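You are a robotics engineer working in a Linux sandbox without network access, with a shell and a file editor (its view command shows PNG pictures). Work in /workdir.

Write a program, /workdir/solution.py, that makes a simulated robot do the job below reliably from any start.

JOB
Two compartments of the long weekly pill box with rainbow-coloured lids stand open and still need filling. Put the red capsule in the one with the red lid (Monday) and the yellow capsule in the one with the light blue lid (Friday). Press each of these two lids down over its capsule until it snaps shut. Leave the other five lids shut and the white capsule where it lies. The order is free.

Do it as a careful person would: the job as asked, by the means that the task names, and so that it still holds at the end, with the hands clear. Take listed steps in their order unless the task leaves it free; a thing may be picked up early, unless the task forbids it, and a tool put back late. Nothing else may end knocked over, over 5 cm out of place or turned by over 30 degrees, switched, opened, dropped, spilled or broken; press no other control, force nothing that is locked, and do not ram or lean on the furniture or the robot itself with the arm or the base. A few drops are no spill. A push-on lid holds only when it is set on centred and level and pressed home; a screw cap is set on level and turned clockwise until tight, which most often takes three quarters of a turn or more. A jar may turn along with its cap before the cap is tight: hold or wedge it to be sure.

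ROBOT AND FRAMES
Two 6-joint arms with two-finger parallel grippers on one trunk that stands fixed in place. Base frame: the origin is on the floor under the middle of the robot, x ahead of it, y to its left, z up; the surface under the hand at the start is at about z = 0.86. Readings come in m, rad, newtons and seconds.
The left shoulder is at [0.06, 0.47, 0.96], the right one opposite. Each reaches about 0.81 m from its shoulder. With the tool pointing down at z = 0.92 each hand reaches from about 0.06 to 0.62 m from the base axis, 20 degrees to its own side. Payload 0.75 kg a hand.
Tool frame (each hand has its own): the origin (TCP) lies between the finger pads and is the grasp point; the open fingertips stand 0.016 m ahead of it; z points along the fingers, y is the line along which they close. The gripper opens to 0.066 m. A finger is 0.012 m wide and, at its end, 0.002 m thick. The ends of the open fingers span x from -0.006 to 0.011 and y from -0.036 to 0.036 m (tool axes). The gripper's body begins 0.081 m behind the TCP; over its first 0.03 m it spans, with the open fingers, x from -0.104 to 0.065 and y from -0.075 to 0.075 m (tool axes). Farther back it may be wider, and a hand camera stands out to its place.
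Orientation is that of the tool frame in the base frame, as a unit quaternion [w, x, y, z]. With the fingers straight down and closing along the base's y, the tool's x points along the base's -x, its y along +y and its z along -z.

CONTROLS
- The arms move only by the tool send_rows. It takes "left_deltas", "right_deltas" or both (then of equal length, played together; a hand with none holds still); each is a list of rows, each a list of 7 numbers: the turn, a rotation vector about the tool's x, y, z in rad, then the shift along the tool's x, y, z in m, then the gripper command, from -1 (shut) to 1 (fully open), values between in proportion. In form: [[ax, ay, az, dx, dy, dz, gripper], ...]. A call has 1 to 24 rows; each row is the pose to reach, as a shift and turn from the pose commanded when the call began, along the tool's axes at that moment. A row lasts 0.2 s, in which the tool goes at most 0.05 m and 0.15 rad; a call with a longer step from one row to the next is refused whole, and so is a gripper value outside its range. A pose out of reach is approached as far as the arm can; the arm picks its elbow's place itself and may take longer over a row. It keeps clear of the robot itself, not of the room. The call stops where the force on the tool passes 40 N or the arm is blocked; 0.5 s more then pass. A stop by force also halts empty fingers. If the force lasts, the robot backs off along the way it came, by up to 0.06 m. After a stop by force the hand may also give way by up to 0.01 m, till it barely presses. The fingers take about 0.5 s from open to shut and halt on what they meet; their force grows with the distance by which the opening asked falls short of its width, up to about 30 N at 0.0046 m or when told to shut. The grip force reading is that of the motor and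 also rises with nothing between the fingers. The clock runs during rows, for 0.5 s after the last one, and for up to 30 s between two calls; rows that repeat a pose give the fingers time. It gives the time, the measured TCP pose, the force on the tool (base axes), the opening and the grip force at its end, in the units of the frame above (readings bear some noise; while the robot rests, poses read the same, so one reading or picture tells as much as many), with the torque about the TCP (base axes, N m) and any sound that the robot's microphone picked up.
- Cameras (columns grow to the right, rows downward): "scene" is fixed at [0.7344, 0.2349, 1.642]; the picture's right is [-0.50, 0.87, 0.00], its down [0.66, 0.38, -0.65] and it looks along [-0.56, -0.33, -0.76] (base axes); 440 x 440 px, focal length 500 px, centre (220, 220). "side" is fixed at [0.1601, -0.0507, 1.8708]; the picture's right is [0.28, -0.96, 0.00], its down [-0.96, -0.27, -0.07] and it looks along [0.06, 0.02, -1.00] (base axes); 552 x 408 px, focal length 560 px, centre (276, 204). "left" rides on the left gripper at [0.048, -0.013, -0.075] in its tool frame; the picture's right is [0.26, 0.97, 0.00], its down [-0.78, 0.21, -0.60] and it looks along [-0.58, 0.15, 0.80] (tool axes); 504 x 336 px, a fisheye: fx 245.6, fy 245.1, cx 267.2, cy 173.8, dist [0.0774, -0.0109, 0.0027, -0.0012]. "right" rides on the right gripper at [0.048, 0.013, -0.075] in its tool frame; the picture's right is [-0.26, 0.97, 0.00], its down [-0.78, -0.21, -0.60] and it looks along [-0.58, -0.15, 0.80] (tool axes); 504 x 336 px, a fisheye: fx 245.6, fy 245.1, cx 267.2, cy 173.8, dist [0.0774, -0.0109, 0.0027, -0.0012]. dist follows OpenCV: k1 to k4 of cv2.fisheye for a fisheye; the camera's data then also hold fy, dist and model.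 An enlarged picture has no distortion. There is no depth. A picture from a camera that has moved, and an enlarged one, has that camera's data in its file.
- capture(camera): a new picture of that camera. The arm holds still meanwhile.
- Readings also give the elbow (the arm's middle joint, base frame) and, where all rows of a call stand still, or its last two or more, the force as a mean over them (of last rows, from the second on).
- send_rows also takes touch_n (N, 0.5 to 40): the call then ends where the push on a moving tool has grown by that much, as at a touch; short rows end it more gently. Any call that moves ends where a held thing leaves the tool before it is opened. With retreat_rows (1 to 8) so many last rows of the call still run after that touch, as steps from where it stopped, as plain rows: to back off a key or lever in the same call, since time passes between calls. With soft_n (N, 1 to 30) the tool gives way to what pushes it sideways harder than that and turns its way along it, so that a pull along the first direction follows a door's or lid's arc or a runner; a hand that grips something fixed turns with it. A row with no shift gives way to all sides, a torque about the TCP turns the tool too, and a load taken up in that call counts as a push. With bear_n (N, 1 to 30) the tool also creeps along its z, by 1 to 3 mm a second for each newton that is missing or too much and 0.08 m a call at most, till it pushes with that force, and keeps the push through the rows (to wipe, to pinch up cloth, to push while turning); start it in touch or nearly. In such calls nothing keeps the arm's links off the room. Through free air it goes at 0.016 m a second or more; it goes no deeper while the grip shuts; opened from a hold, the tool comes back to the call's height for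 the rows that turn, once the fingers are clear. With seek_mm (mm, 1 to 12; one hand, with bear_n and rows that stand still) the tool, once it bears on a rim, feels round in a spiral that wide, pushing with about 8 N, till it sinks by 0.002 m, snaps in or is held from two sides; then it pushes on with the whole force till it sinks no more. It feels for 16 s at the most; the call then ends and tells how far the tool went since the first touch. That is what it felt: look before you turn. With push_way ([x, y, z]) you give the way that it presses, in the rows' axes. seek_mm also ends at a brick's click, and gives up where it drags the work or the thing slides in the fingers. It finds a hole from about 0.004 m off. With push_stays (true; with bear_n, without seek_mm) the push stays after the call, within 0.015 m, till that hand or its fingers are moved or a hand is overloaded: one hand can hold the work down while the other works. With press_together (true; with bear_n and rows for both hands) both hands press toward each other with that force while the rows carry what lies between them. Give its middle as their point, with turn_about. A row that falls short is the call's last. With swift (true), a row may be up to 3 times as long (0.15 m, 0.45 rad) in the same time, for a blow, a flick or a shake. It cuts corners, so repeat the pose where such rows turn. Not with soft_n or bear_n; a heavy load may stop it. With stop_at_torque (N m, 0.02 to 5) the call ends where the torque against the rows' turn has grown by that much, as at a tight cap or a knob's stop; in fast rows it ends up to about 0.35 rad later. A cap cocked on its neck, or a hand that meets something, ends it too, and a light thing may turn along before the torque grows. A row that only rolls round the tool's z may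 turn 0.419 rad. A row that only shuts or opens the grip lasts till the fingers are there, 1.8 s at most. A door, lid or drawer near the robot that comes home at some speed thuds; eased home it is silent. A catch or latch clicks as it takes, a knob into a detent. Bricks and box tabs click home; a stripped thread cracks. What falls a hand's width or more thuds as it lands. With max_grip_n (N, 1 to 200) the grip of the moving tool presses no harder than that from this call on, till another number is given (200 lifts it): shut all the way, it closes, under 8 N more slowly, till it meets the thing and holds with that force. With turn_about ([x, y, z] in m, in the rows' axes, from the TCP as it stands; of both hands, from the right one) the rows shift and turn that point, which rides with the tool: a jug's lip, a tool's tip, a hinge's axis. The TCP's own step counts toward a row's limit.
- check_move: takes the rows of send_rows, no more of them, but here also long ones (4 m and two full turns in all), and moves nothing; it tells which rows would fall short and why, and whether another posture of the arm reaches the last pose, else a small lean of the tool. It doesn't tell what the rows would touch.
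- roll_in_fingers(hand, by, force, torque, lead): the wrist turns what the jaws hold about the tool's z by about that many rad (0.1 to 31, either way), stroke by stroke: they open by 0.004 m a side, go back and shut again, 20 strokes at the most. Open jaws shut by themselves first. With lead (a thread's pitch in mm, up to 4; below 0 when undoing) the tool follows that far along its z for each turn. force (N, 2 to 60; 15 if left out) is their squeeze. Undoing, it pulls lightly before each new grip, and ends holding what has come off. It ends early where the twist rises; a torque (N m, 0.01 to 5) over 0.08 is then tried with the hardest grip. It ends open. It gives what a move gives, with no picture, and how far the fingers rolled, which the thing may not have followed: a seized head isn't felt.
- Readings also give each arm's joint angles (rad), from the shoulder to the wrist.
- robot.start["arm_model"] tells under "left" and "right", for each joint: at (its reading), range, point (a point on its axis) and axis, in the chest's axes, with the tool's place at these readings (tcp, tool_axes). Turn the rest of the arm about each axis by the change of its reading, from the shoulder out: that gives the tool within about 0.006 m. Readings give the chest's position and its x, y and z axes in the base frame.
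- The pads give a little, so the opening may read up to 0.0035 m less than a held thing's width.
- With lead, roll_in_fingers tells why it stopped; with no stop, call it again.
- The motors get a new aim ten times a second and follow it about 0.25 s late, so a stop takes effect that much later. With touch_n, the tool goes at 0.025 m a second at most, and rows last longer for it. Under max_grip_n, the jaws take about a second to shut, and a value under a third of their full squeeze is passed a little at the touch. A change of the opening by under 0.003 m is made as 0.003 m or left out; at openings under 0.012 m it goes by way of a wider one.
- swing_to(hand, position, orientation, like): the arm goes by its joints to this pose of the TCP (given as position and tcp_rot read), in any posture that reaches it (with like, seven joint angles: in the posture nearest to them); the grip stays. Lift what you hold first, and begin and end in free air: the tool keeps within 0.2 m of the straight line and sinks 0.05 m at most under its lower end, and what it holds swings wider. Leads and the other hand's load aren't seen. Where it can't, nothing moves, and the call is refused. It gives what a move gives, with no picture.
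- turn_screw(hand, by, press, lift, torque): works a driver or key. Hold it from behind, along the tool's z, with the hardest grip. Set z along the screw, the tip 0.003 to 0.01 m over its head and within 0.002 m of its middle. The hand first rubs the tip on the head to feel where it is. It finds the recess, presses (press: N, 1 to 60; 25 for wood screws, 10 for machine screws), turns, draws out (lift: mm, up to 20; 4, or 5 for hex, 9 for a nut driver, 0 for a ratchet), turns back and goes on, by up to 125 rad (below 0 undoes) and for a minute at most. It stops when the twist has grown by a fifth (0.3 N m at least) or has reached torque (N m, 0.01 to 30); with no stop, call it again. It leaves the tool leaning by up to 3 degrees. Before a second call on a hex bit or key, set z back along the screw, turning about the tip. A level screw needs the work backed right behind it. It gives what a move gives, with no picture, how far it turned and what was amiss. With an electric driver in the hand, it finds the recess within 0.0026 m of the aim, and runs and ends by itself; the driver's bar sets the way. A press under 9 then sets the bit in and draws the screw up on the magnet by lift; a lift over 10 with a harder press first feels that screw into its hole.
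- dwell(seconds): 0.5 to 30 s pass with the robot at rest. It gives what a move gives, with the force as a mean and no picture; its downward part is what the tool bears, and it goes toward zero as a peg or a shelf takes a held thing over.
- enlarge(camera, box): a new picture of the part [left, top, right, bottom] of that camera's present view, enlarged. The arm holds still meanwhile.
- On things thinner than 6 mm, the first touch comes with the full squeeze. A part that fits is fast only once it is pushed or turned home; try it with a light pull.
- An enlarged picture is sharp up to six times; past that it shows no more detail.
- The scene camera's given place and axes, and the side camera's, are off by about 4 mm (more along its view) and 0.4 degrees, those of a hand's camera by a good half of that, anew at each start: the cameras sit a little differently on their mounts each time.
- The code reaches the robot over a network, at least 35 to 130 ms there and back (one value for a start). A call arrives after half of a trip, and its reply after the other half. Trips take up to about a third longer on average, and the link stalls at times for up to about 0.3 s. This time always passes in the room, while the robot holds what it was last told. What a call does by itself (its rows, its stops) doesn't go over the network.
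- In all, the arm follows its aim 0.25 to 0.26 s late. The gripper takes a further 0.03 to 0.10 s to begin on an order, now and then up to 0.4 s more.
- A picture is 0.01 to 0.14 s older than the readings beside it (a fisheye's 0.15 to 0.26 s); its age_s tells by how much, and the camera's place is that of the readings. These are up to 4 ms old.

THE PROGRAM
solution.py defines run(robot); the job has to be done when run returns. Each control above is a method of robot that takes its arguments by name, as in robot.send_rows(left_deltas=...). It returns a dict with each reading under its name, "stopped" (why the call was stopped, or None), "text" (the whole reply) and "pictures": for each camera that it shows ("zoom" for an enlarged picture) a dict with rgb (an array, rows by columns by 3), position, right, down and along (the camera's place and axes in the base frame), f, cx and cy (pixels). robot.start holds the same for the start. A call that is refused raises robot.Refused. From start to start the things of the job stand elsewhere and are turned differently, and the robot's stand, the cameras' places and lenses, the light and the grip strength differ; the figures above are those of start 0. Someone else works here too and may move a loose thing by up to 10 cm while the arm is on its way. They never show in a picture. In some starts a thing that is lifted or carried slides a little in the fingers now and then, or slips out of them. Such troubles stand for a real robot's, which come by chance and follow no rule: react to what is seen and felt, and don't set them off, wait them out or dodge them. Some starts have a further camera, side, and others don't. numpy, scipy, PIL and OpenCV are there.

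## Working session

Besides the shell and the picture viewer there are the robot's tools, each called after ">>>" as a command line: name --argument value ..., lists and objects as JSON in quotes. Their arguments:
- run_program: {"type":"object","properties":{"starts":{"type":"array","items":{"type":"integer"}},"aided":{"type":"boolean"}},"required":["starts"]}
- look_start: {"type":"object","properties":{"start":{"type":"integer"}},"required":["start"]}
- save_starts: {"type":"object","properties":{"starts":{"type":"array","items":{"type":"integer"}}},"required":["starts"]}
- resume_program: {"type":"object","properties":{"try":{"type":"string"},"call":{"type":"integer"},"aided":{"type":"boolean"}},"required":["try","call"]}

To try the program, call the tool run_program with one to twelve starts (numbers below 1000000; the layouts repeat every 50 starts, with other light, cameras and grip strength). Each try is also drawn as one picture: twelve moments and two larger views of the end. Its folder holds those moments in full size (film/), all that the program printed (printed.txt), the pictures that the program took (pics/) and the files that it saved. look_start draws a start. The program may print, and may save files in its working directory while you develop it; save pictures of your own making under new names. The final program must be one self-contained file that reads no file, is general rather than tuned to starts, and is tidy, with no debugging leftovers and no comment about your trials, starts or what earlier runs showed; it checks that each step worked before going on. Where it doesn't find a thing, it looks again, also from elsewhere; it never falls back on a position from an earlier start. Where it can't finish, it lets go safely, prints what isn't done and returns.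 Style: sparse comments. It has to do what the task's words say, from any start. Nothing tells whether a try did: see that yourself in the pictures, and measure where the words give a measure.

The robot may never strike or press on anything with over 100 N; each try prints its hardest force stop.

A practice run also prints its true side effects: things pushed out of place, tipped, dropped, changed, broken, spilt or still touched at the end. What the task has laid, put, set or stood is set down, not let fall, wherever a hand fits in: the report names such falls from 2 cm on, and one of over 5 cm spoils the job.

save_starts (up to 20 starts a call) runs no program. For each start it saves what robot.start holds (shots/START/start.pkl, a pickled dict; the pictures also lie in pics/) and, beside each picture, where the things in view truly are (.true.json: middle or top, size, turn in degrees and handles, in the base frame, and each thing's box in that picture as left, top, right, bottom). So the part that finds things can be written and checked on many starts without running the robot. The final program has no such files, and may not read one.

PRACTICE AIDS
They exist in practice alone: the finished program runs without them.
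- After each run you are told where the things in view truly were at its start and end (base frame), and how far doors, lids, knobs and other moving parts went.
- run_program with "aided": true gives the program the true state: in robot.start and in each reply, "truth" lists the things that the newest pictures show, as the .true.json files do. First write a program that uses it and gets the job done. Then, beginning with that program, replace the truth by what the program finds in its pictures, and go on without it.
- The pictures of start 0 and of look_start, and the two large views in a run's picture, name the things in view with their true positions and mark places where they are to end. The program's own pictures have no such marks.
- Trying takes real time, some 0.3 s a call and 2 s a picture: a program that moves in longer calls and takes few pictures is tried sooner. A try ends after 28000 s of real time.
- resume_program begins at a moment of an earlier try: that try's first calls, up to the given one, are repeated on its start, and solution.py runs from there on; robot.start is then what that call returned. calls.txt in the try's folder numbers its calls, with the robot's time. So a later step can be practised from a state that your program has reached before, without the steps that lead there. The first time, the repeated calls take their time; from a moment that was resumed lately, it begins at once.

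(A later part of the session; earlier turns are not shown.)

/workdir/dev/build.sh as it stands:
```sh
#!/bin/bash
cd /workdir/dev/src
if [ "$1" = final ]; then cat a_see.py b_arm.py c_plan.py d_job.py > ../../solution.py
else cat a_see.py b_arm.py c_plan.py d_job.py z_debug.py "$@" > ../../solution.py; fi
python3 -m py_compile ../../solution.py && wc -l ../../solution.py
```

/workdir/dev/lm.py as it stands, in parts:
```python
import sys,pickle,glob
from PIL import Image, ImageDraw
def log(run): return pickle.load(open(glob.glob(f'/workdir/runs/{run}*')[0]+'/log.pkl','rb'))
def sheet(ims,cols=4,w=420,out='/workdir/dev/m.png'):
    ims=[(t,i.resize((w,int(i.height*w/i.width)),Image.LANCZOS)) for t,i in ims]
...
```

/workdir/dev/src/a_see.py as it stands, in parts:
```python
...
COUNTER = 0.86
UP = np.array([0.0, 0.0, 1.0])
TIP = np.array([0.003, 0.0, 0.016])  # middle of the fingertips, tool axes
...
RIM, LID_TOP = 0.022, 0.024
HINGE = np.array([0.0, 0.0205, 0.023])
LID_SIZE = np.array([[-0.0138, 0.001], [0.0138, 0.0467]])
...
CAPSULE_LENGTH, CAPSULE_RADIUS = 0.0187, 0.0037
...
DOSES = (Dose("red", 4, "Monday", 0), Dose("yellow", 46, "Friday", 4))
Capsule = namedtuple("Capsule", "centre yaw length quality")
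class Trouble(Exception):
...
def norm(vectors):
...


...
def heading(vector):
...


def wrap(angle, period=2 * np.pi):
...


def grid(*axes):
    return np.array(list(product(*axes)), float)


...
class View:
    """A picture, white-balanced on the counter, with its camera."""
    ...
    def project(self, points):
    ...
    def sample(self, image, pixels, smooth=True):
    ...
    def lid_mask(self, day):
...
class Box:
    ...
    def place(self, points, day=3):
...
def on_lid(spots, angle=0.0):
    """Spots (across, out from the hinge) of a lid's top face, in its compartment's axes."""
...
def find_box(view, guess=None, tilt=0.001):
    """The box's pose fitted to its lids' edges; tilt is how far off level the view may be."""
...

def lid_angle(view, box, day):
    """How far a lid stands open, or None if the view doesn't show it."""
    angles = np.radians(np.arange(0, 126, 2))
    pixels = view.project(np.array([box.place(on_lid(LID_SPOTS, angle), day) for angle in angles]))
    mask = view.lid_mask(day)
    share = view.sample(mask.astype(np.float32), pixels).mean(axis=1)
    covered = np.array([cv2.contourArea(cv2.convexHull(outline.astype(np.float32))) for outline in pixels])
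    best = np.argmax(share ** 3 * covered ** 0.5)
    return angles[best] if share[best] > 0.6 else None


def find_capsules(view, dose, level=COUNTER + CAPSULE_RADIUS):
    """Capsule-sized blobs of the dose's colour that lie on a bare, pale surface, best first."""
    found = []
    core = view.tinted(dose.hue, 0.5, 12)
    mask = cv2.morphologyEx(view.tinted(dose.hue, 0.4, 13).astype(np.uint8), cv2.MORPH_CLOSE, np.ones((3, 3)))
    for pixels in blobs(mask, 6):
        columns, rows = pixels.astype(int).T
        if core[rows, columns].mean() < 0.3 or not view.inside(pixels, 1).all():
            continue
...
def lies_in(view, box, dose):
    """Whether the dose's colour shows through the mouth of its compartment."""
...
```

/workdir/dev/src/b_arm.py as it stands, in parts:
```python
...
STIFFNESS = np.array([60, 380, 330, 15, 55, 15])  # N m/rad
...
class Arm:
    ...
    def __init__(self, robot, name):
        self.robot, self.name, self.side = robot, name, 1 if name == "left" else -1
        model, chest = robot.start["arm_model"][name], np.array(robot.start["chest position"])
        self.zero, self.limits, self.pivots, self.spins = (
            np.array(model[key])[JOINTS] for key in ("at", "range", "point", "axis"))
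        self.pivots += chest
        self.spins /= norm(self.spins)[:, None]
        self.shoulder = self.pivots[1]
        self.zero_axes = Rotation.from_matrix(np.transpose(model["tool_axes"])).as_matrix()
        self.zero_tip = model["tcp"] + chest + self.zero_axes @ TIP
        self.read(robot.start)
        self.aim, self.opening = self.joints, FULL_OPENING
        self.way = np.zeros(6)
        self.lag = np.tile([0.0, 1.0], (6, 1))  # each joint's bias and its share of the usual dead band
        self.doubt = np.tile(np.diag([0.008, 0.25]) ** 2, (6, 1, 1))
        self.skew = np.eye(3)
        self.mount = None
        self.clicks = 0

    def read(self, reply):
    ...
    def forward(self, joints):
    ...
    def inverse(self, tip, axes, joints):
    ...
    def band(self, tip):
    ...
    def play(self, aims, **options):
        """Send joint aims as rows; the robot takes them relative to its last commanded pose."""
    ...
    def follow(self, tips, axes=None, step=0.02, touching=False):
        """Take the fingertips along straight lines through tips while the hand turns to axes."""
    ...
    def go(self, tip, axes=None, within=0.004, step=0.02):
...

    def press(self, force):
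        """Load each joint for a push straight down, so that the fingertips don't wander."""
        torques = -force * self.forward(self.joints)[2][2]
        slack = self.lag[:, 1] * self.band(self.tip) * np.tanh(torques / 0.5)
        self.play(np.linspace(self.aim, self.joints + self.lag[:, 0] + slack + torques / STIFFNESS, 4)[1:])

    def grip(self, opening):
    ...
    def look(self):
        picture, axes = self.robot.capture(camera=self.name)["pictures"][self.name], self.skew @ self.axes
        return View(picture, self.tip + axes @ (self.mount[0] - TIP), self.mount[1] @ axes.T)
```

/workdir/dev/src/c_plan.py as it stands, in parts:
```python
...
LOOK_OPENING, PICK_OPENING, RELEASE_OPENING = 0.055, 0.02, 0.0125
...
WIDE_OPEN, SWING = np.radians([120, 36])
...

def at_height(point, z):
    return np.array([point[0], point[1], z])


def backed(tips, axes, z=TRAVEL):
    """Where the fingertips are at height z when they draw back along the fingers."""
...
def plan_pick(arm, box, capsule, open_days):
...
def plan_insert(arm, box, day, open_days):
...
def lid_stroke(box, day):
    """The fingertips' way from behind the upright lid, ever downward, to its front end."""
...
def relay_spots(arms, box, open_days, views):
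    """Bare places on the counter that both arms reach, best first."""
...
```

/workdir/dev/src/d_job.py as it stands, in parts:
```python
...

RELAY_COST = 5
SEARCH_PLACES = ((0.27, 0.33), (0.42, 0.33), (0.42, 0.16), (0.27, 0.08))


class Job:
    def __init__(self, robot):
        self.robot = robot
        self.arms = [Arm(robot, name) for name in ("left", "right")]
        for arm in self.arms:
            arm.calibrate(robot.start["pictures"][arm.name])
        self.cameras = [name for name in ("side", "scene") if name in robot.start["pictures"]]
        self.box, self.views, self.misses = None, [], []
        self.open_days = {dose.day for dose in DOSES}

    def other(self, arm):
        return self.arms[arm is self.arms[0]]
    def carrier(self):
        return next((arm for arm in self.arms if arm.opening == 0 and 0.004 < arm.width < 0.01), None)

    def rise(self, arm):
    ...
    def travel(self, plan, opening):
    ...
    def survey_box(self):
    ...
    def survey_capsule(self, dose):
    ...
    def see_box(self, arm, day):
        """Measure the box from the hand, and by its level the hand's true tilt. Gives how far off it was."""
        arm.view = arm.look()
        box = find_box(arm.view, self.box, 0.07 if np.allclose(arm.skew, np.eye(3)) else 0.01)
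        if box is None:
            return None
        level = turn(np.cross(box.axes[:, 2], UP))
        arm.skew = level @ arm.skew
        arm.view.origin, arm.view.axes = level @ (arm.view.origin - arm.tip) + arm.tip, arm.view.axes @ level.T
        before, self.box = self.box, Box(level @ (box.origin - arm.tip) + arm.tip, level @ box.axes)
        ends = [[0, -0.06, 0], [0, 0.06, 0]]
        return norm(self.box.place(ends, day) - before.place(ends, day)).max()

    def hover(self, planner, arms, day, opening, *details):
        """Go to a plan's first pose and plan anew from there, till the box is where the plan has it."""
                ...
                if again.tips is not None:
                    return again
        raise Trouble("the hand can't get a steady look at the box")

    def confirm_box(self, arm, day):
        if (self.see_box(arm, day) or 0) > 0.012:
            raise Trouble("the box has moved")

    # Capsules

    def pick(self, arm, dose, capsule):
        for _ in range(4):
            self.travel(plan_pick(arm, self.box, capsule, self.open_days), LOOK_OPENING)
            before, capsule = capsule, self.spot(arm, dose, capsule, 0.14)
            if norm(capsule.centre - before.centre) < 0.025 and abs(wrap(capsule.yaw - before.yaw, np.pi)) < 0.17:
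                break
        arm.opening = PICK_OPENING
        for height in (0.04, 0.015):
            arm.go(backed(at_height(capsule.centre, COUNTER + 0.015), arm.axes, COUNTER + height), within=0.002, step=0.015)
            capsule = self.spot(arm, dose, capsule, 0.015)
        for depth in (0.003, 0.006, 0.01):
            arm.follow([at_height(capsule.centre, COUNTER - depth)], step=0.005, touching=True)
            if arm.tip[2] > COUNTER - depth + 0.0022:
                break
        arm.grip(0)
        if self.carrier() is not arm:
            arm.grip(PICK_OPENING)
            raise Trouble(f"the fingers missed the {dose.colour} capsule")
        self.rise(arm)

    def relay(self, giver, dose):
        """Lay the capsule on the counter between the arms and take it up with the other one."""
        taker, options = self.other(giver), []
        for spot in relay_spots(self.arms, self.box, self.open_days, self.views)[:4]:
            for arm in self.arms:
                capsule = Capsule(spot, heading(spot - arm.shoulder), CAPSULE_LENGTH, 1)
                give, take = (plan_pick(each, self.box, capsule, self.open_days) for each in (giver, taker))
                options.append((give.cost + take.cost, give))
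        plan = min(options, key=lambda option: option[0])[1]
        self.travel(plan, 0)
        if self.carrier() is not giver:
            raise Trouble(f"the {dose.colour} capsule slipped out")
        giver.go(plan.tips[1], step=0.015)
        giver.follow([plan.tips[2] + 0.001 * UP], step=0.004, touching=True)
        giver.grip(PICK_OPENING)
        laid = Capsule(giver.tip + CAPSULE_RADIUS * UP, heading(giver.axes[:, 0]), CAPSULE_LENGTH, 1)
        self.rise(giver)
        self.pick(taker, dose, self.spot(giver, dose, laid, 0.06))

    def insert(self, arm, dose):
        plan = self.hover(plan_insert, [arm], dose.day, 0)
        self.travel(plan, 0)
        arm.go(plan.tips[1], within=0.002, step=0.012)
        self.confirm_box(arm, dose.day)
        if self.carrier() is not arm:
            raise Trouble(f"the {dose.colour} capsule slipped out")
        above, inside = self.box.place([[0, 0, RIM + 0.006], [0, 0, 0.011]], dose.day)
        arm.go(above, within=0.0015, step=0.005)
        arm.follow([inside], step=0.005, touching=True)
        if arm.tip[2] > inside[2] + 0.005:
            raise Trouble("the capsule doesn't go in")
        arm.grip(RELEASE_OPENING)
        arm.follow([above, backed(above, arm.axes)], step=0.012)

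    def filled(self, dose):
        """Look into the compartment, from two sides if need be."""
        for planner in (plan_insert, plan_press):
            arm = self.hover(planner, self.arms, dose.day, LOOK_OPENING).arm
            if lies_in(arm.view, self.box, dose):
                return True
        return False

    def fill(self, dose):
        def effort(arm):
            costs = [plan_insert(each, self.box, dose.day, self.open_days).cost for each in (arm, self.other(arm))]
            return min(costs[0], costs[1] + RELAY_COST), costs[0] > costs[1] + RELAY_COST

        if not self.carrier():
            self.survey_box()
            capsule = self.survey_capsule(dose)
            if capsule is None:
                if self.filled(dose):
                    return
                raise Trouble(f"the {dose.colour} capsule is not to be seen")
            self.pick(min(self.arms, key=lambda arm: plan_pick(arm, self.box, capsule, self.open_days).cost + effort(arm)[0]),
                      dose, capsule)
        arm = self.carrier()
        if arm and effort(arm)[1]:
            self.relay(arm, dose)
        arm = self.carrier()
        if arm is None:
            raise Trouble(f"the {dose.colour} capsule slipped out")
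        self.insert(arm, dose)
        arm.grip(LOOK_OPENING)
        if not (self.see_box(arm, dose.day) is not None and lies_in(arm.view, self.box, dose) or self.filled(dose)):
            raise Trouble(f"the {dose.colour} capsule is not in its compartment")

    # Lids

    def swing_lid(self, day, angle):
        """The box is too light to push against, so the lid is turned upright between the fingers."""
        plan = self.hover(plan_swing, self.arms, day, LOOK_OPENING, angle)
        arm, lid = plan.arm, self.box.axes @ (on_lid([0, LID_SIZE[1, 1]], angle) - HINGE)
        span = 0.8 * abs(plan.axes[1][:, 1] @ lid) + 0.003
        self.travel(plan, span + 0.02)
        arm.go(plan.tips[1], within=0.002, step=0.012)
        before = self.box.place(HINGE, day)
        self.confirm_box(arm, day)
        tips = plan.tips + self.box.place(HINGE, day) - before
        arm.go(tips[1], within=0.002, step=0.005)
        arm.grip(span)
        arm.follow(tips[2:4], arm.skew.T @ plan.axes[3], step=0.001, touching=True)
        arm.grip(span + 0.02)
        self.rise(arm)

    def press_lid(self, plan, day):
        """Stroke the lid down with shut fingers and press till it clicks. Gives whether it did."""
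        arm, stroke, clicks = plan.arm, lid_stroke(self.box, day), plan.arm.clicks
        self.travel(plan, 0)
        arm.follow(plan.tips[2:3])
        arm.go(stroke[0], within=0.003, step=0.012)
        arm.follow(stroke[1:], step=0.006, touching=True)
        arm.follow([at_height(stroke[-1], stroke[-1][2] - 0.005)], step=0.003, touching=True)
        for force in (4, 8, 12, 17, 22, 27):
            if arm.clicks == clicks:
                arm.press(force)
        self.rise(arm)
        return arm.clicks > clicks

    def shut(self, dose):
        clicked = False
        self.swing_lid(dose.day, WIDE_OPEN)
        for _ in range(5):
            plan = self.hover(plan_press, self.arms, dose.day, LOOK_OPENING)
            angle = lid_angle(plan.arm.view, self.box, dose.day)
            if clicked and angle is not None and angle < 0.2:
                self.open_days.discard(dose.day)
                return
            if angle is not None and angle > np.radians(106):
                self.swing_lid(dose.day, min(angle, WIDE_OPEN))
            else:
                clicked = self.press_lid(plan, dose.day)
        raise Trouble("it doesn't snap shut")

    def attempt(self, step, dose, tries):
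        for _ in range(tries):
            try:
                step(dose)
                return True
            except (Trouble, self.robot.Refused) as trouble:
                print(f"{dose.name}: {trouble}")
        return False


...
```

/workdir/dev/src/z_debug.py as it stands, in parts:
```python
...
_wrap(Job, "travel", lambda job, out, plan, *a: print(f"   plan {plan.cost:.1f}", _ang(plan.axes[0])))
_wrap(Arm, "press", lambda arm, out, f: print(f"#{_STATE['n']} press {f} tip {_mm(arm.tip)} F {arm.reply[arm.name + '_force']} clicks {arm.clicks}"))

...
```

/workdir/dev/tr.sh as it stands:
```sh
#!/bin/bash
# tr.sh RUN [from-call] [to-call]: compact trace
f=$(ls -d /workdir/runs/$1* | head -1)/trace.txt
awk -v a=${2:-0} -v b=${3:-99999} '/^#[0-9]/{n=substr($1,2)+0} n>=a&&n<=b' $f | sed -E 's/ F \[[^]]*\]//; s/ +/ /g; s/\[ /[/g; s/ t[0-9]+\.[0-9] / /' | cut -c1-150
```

```bash
cd /workdir; dev/tr.sh 010_start1 136 176 | cut -c1-130; cat dev/t_plan.py; cat dev/util.py
```

```text
#136 press 27 tip [451.5 -136.9 885.5] clicks 1
#137 r to [431.8 -138. 955. ] err [-0.9 -1.3 -1.9] w 0.0
== done press_lid False
Monday: it doesn't snap shut
#139 r to [250. -480. 1080.] err [-1.9 -0.7 1.3] w 0.0
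 box support 173
 box support 154
== box [396.4 -59.6 860. ] 116.7
 #143 f546 [366.7 -254.3] q0.81
 #144 f2420 [366.7 -254.6] q0.75
 #144 f503 [372.7 -261.7] q0.94
 #145 f3032 [372.5 -261.7] q0.93
== survey yellow (array([372.5, -261.7, 863.7]), 130, 0.93)
#146 r to [372.5 -261.7 955. ] err [-1.5 4.9 -0.5] w 0.0554
 plan 0.4 [-50. 0. 0.]
 truth iron [440. -145. 867.] y7.0 t9 monlid -0.0 frilid 120.0 week [398. -57. 871.] y116.0 t0
#147 spot [368. -255.2 863.7] rel [5. -0.8 90.8] 128 len 18.0 q 0.96
#148 r to [367.8 -254.7 900. ] err [1.9 -0.7 -0.5] w 0.0203
#149 r to [367.8 -254.7 900. ] err [-0.9 -1.1 -0.4] w 0.0203
#150 spot [368.5 -254.6 863.7] rel [0.5 2.5 35.8] 126 len 18.7 q 0.96
#151 r to [368.5 -254.6 875. ] err [-0.1 0.2 1. ] w 0.0203
#152 spot [368.8 -254.1 863.7] rel [0.1 0.6 12.2] 127 len 19.3 q 0.96
#153 r to [368.8 -254.1 857. ] err [0.5 0.3 3. ] w 0.0211
#154 grip 0 w 0.0135 f 8.2
#155 grip 0.02 w 0.02 f 0.0
 !pick: Trouble the fingers missed the yellow capsule
Friday: the fingers missed the yellow capsule
#156 r to [366.1 -254. 955. ] err [0.4 0.1 -2.1] w 0.02
#157 r to [250. -480. 1080.] err [-2.2 -0.3 1. ] w 0.02
 box support 175
 box support 157
== box [396.4 -59.6 860. ] 116.7
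 #161 f546 [364.6 -256. ] q0.87
 #162 f2420 [364.1 -256.1] q0.75
 #162 f503 [369.9 -263.3] q0.94
 #163 f3032 [370. -263.2] q0.93
== survey yellow (array([370. , -263.2, 863.7]), 134, 0.93)
#164 r to [370. -263.2 955. ] err [-2. 4. -2.6] w 0.0548
 plan 0.4 [-46. 0. 0.]
 truth fish [365. -254. 864.] y-65.0 t45
#165 spot [365.6 -256.8 863.7] rel [5.4 0.9 88.6] 131 len 18.4 q 0.96
#166 r to [365.4 -256.2 900. ] err [-0.2 -0.2 0. ] w 0.02
#167 spot [366.2 -256.3 863.7] rel [0.3 1.2 36.3] 130 len 19.2 q 0.96
#168 r to [366.2 -256.3 875. ] err [1.6 0.4 -0.2] w 0.02
#169 spot [366.4 -255.6 863.7] rel [1.4 -0.7 11.1] 130 len 19.2 q 0.97
#170 r to [366.4 -255.6 857. ] err [-0.1 -0.2 3.3] w 0.0205
#171 grip 0 w 0.0073 f 9.2
#172 r to [363.6 -254.7 955. ] err [-0. -0.6 -1.1] w 0.007
== done pick 
#174 r to [382.9 -32.8 955. ] err [-0.9 0.5 -2.9] w 0.0073
 plan 2.8 [-153. 0. 0.]
 truth fish [381. -30. 956.] y-163.0 t59
 box support 175
#175 box [397.5 -59.9 860.4] 114.5 off 3.8 skew [1. 0.6 -0. ]
#176 r to [385.1 -32.6 955. ] err [-0.4 0.7 0.1] w 0.0073
 plan 2.0 [-156. 0. 0.]
import sys,time
from util import *
exec(''.join(open(f'src/{f}.py').read() for f in ('a_see','b_arm','c_plan')))
class R: pass
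def ang(p):
    if p.axes is None: return '      --          '
    y,r,pi=np.degrees(Rotation.from_matrix(p.axes[0]*[-1,1,-1]).as_euler('ZXY')); return f'{p.arm.name[0]}{p.cost:5.1f} {y:4.0f} {r:3.0f} {pi:3.0f}'
t0=time.time()
for s in range(40):
    d,T=load(s); r=R(); r.start=d
    arms=[Arm(r,'left'),Arm(r,'right')]
    yaw=np.radians(T['monday compartment']['yaw']); A=turn(yaw*UP)
    box=Box(np.array([*T['monday compartment']['top'][:2],0.86])+A@[0.09,0,0],A)
    P=[cheapest(f(a,box,dose.day,{0,4}) for a in arms) for dose in DOSES for f in (plan_swing,plan_press)]
    if max(p.cost for p in P)>4: print(s,round(np.degrees(yaw)),' | '.join(map(ang,P)))
print(time.time()-t0)
import pickle, json, glob, numpy as np
def load(s):
    d=pickle.load(open(f'/workdir/shots/{s}/start.pkl','rb'))
    T={}
    for f in glob.glob(f'/workdir/shots/{s}/pics/*.true.json'):
        for t in json.load(open(f))['things']:
            T.setdefault(t['name'],t)
    return d,T
```

```bash
cd /workdir/dev; python3 - <<'EOF'
import re
p='src/a_see.py'; s=open(p).read()
a=s.index('def lid_angle'); b=s.index('def find_capsules')
s=s[:a]+'''def lid_angle(view, box, day):
    """How far a lid stands open, or None if the view doesn't show it."""
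    angles = np.radians(np.arange(0, 126, 2))
    spots = grid(*np.linspace(*LID_SIZE, 24).T)
    pixels = view.project(np.array([box.place(on_lid(spots, angle), day) for angle in angles]))
    mask = cv2.morphologyEx(view.lid_mask(day).astype(np.float32), cv2.MORPH_CLOSE, np.ones((5, 5)))
    coloured, bare = (view.sample(image, pixels).mean(axis=1) for image in (mask, (1 - mask) * (view.value > 0.2)))
    areas = np.array([cv2.contourArea(cv2.convexHull(outline.astype(np.float32))) for outline in pixels])
    best = np.argmax((coloured - bare) * areas)
    return angles[best] if coloured[best] > 0.5 else None


'''+s[b:]
open(p,'w').write(s)
EOF
cat > t_lid.py <<'EOF'
import sys,glob,os
from lm import *
exec(''.join(open(f'/workdir/dev/src/{f}.py').read() for f in ('a_see',)))
for run in sys.argv[1:]:
  for d in sorted(glob.glob(f'/workdir/runs/{run}*')):
    out=[]
    for e in log(os.path.basename(d)):
        if not e['truth'] or 'see_box' not in e['stack'] or 'hover' not in e['stack']: continue
        v=View(e['pic'],e['origin'],e['axes']); b=find_box(v,Box(*e['box']),0.03)
        if not b: continue
        for t in e['truth']:
            if t['name'] in('monday lid','friday lid'):
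                day=0 if t['name'][0]=='m' else 4
                if norm((b.place([0,0,0],day)-e['tip'])[:2])>0.06: continue
                a=lid_angle(v,b,day); out.append(f"{e['n']}:{t['now']:.0f}/{'-' if a is None else round(np.degrees(a))}")
    print(os.path.basename(d),*out)
EOF
python3 t_lid.py 010
```

```text
010_start0 21:120/84 32:120/118 42:91/90 55:-0/0 75:120/120 87:120/120 98:87/86 109:-0/0
010_start1 42:120/88 50:120/84 71:88/72 82:0/0 96:-0/0 111:-0/0 125:-0/0 175:120/- 190:120/120 202:85/84 214:-0/0
```

```bash
cd /workdir/dev; cat > t_lid2.py <<'EOF'
import sys,glob,os
from lm import *
exec(''.join(open(f'/workdir/dev/src/{f}.py').read() for f in ('a_see',)))
ims=[]
for item in sys.argv[1:]:
    run,n,day=item.split(':'); day=int(day)
    e=[e for e in log(run) if e['n']==int(n)][0]
    v=View(e['pic'],e['origin'],e['axes']); b=find_box(v,Box(*e['box']),0.03)
    a=lid_angle(v,b,day)
    im=e['pic']['rgb'].copy(); m=v.lid_mask(day); im[m]=im[m]//2+np.array([0,120,0],np.uint8)
    im=cv2.resize(im,None,fx=3,fy=3,interpolation=cv2.INTER_NEAREST)
    tr=[t['now'] for t in e['truth'] if t['name']==('monday lid' if day==0 else 'friday lid')]
    for ang,c in ((a,(255,0,255)),(np.radians(tr[0]) if tr else None,(0,0,255))):
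        if ang is not None:
            P=v.project(b.place(on_lid(grid(*LID_SIZE.T)[[0,1,3,2]],ang),day)); cv2.polylines(im,[((P+.5)*3).astype(np.int32)],True,c,1)
    c=(v.project(b.place([0,0,0.03],day))*3).astype(int)
    ims.append((item,Image.fromarray(im).crop((c[0]-200,c[1]-200,c[0]+200,c[1]+200))))
sheet(ims,4,400)
EOF
python3 t_lid2.py 010_start1:71:0 010_start1:42:0 010_start0:21:0 010_start1:175:4
```

```text
(no output)
```

View /workdir/dev/m.png

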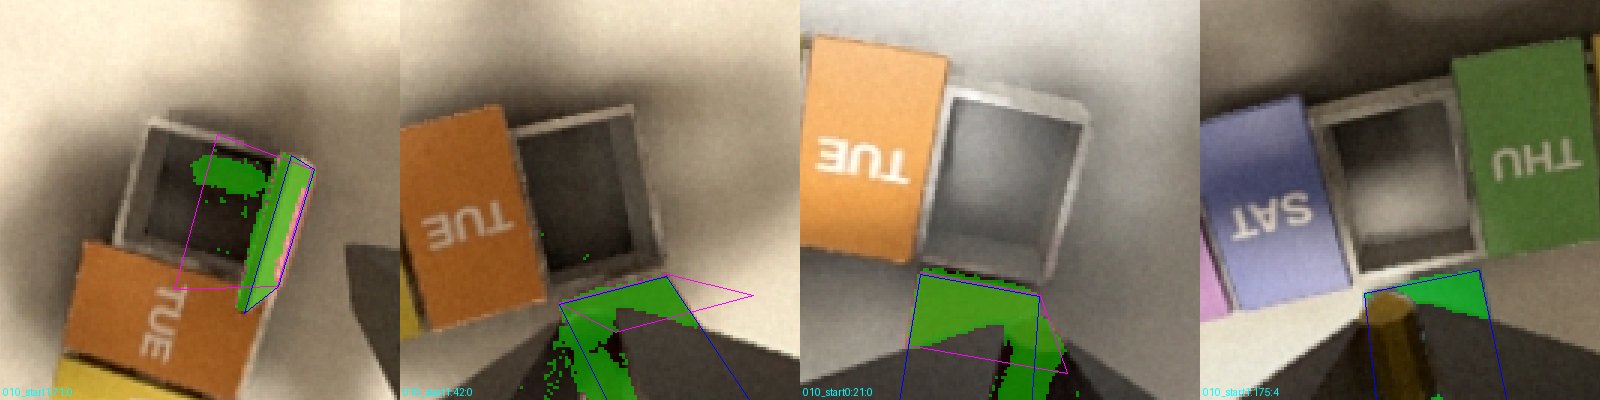

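```bash
cd /workdir/dev; python3 - <<'EOF'
def edit(p,*pairs):
    s=open(p).read()
    for a,b in pairs:
        assert s.count(a)==1,(p,a,s.count(a))
        s=s.replace(a,b)
    open(p,'w').write(s)
edit('src/a_see.py',
('''    coloured, bare = (view.sample(image, pixels).mean(axis=1) for image in (mask, (1 - mask) * (view.value > 0.2)))
''','''    coloured = view.sample(mask, pixels).mean(axis=1)
'''),
('np.argmax((coloured - bare) * areas)','np.argmax((coloured - 0.45) * areas)'))
edit('src/b_arm.py',
('''        self.mount = None
''','''        self.mount = self.view = None
'''),
('''    def press(self, force):
        """Load each joint for a push straight down, so that the fingertips don't wander."""
        torques = -force * self.forward(self.joints)[2][2]
        slack = self.lag[:, 1] * self.band(self.tip) * np.tanh(torques / 0.5)
        self.play(np.linspace(self.aim, self.joints + self.lag[:, 0] + slack + torques / STIFFNESS, 4)[1:])
''','''    def press(self, force, spot, axes):
        """Load each joint for a push straight down on spot, so that the fingertips don't wander."""
        joints = self.inverse(at_height(spot, self.tip[2]), axes, self.joints)
        torques = -force * self.forward(joints)[2][2]
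        slack = self.lag[:, 1] * self.band(self.tip) * np.tanh(torques / 0.5)
        self.play(np.linspace(self.aim, joints + self.lag[:, 0] + slack + torques / STIFFNESS, 4)[1:])
'''),
('''        picture, axes = self.robot.capture(camera=self.name)["pictures"][self.name], self.skew @ self.axes
        return View(picture, self.tip + axes @ (self.mount[0] - TIP), self.mount[1] @ axes.T)
''','''        picture, axes = self.robot.capture(camera=self.name)["pictures"][self.name], self.skew @ self.axes
        self.view = View(picture, self.tip + axes @ (self.mount[0] - TIP), self.mount[1] @ axes.T)
        return self.view
'''))
edit('src/c_plan.py',('''def at_height(point, z):
    return np.array([point[0], point[1], z])


''',''))
edit('src/a_see.py',('''def grid(*axes):''','''def at_height(point, z):
    return np.array([point[0], point[1], z])


def grid(*axes):'''))
s=open('src/d_job.py').read()
a=s.index('    # Capsules')
s=s[:a]+'''    # Capsules

    def pick(self, arm, dose, capsule):
        for _ in range(4):
            self.travel(plan_pick(arm, self.box, capsule, self.open_days), LOOK_OPENING)
            before, capsule = capsule, self.spot(arm, dose, capsule, 0.14)
            if norm(capsule.centre - before.centre) < 0.025 and abs(wrap(capsule.yaw - before.yaw, np.pi)) < 0.17:
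                break
        arm.opening = PICK_OPENING
        for height in (0.04, 0.015):
            arm.go(backed(at_height(capsule.centre, COUNTER + 0.015), arm.axes, COUNTER + height), within=0.002, step=0.015)
            capsule = self.spot(arm, dose, capsule, 0.015)
        for depth in (0.002, 0.005, 0.009):
            arm.follow([at_height(capsule.centre, COUNTER - depth)], step=0.005, touching=True)
            if arm.tip[2] > COUNTER - depth + 0.002:
                break
        arm.grip(0)
        for _ in range(2):
            if arm.width > HELD_WIDTHS[1]:  # the fingertips drag on the counter
                arm.follow([arm.tip + 0.0007 * UP], touching=True)
        if self.carrier() is not arm:
            arm.grip(PICK_OPENING)
            raise Trouble(f"the fingers missed the {dose.colour} capsule")
        self.rise(arm)

    def lay_down(self, arm):
        """Lay the held capsule on the counter where both arms can take it."""
        options = []
        for spot in relay_spots(self.arms, self.box, self.open_days, self.views)[:4]:
            for each in self.arms:
                capsule = Capsule(spot, heading(spot - each.shoulder), CAPSULE_LENGTH, 1)
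                give, take = (plan_pick(hand, self.box, capsule, self.open_days) for hand in (arm, self.other(arm)))
                options.append((give.cost + take.cost, give))
        plan = min(options, key=lambda option: option[0])[1]
        self.travel(plan, 0)
        arm.go(plan.tips[1], step=0.015)
        self.check_hold(arm)
        arm.follow([plan.tips[2] + 0.001 * UP], step=0.004, touching=True)
        arm.grip(PICK_OPENING)
        laid = Capsule(arm.tip + CAPSULE_RADIUS * UP, heading(arm.axes[:, 0]), CAPSULE_LENGTH, 1)
        self.rise(arm)
        return laid

    def insert(self, arm, dose):
        plan = self.hover(plan_insert, [arm], dose.day, 0)
        self.check_hold(arm)
        self.travel(plan, 0)
        arm.go(plan.tips[1], within=0.002, step=0.012)
        self.confirm_box(arm, dose.day)
        self.check_hold(arm)
        above, inside = self.box.place([[0, 0, RIM + 0.006], [0, 0, 0.012]], dose.day)
        arm.go(above, within=0.0015, step=0.005)
        arm.follow([inside], step=0.005, touching=True)
        if arm.tip[2] > self.box.origin[2] + RIM - 0.003:
            raise Trouble("the capsule doesn't go in")
        arm.grip(RELEASE_OPENING)
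        arm.follow([above, backed(above, arm.axes)], step=0.012)

    def filled(self, dose):
        """Look into the compartment, from two sides if need be."""
        for planner in (plan_insert, plan_press):
            arm = self.hover(planner, self.arms, dose.day, LOOK_OPENING).arm
            if lies_in(arm.view, self.box, dose):
                return True
        return False

    def fill(self, dose):
        if not self.carrier():
            self.survey_box()
        costs = {arm: plan_insert(arm, self.box, dose.day, self.open_days).cost for arm in self.arms}
        limit = min(costs.values()) + RELAY_COST
        if not self.carrier():
            capsule = self.survey_capsule(dose)
            if capsule is None:
                if self.filled(dose):
                    return
                raise Trouble(f"the {dose.colour} capsule is not to be seen")
            arm = min(self.arms, key=lambda arm: plan_pick(arm, self.box, capsule, self.open_days).cost + min(costs[arm], limit))
            self.pick(arm, dose, capsule)
        arm = self.check_hold(self.carrier())
        if costs[arm] > limit:
            laid = self.lay_down(arm)
            self.pick(self.other(arm), dose, self.spot(arm, dose, laid, 0.06))
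            arm = self.check_hold(self.other(arm))
        self.insert(arm, dose)
        arm.grip(LOOK_OPENING)
        if not (self.see_box(arm, dose.day) is not None and lies_in(arm.view, self.box, dose) or self.filled(dose)):
            raise Trouble(f"the {dose.colour} capsule is not in its compartment")

    # Lids

    def swing_lid(self, day, angle):
        """The box is too light to push against, so the lid is turned upright between the fingers."""
        plan = self.hover(plan_swing, self.arms, day, LOOK_OPENING, angle)
        arm, lid = plan.arm, self.box.axes @ (on_lid([0, LID_SIZE[1, 1]], angle) - HINGE)
        span = 0.8 * abs(plan.axes[1][:, 1] @ lid) + 0.003
        self.travel(plan, span + 0.02)
        arm.go(plan.tips[1], within=0.002, step=0.012)
        before = self.box.place(HINGE, day)
        self.confirm_box(arm, day)
        tips = plan.tips + self.box.place(HINGE, day) - before
        arm.go(tips[1], within=0.002, step=0.005)
        arm.grip(span)
        self.lids[day] = angle - SWING
        arm.follow(tips[2:4], arm.skew.T @ plan.axes[3], step=0.001, touching=True)
        arm.grip(span + 0.02)
        self.rise(arm)

    def press_lid(self, plan, day):
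        """Stroke the lid down with shut fingers, then press harder and harder till it clicks."""
        arm, stroke, clicks = plan.arm, lid_stroke(self.box, day), plan.arm.clicks
        self.travel(plan, 0)
        arm.follow(plan.tips[2:3])
        arm.go(stroke[0], within=0.003, step=0.012)
        try:
            arm.follow(stroke[1:], step=0.006, touching=True)
            arm.follow([stroke[-1] - 0.005 * UP], step=0.003, touching=True)
            spot, axes = arm.tip, arm.axes
            for force in PRESS_FORCES:
                if arm.clicks == clicks:
                    arm.press(force, spot, axes)
        finally:
            if arm.clicks > clicks:
                self.open_days.discard(day)
        self.rise(arm)

    def shut(self, dose):
        day = dose.day
        for _ in range(4):
            if self.lids[day] > LEANING_BACK:
                self.swing_lid(day, self.lids[day])
            plan = self.hover(plan_press, self.arms, day, LOOK_OPENING)
            angle = lid_angle(plan.arm.view, self.box, day)
            if day not in self.open_days and (angle is None or angle < AJAR):
                return
            self.open_days.add(day)
            if angle is not None:
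                self.lids[day] = min(angle, WIDE_OPEN)
            if self.lids[day] <= LEANING_BACK:
                self.press_lid(plan, day)
        if day in self.open_days:
            raise Trouble("the lid doesn't click")

    def attempt(self, tries, step, *details):
        for _ in range(tries):
            try:
                step(*details)
                return True
            except (Trouble, self.robot.Refused) as trouble:
                print(f"Setback: {trouble}.")
        return False


def run(robot):
    job, undone = Job(robot), []
    for dose in DOSES:
        if not job.attempt(7, job.fill, dose):
            undone.append(f"the {dose.colour} capsule is not in {dose.name}'s compartment, whose lid is left open")
            if job.carrier() and not job.attempt(3, job.lay_down, job.carrier()):
                break
        elif not job.attempt(2, job.shut, dose):
            undone.append(f"{dose.name}'s lid has not snapped shut")
    for arm in job.arms:
        job.attempt(3, job.park, arm)
    print(f"Not done: {'; '.join(undone)}." if undone else "Both capsules are in and both lids have snapped shut.")
'''
open('src/d_job.py','w').write(s)
edit('src/d_job.py',
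('''RELAY_COST = 5
''','''RELAY_COST = 5
HELD_WIDTHS = (0.004, 0.009)
PRESS_FORCES = (8, 12, 16, 20, 25, 30, 34)
LEANING_BACK, AJAR = np.radians([106, 35])
'''),
('''        self.open_days = {dose.day for dose in DOSES}
''','''        self.open_days = {dose.day for dose in DOSES}
        self.lids = dict.fromkeys(self.open_days, WIDE_OPEN)
'''),
('''0.004 < arm.width < 0.01), None)
''','''HELD_WIDTHS[0] < arm.width <= HELD_WIDTHS[1]), None)

    def check_hold(self, arm):
        if arm is None or arm is not self.carrier():
            raise Trouble("the capsule slipped out")
        return arm
'''),
('''        arm.view = arm.look()
        box = find_box(arm.view, self.box,''','''        box = find_box(arm.look(), self.box,'''))
edit('src/z_debug.py',('lambda arm, out, f:','lambda arm, out, f, *a:'),('"relay"','"lay_down"'))
EOF
python3 t_lid.py 010; ./build.sh
```

```text
010_start0 21:120/84 32:120/118 42:91/90 55:-0/0 75:120/120 87:120/120 98:87/86 109:-0/0
010_start1 42:120/88 50:120/86 71:88/82 82:0/0 96:-0/0 111:-0/0 125:-0/0 175:120/74 190:120/120 202:85/84 214:-0/0
1104 ../../solution.py
```

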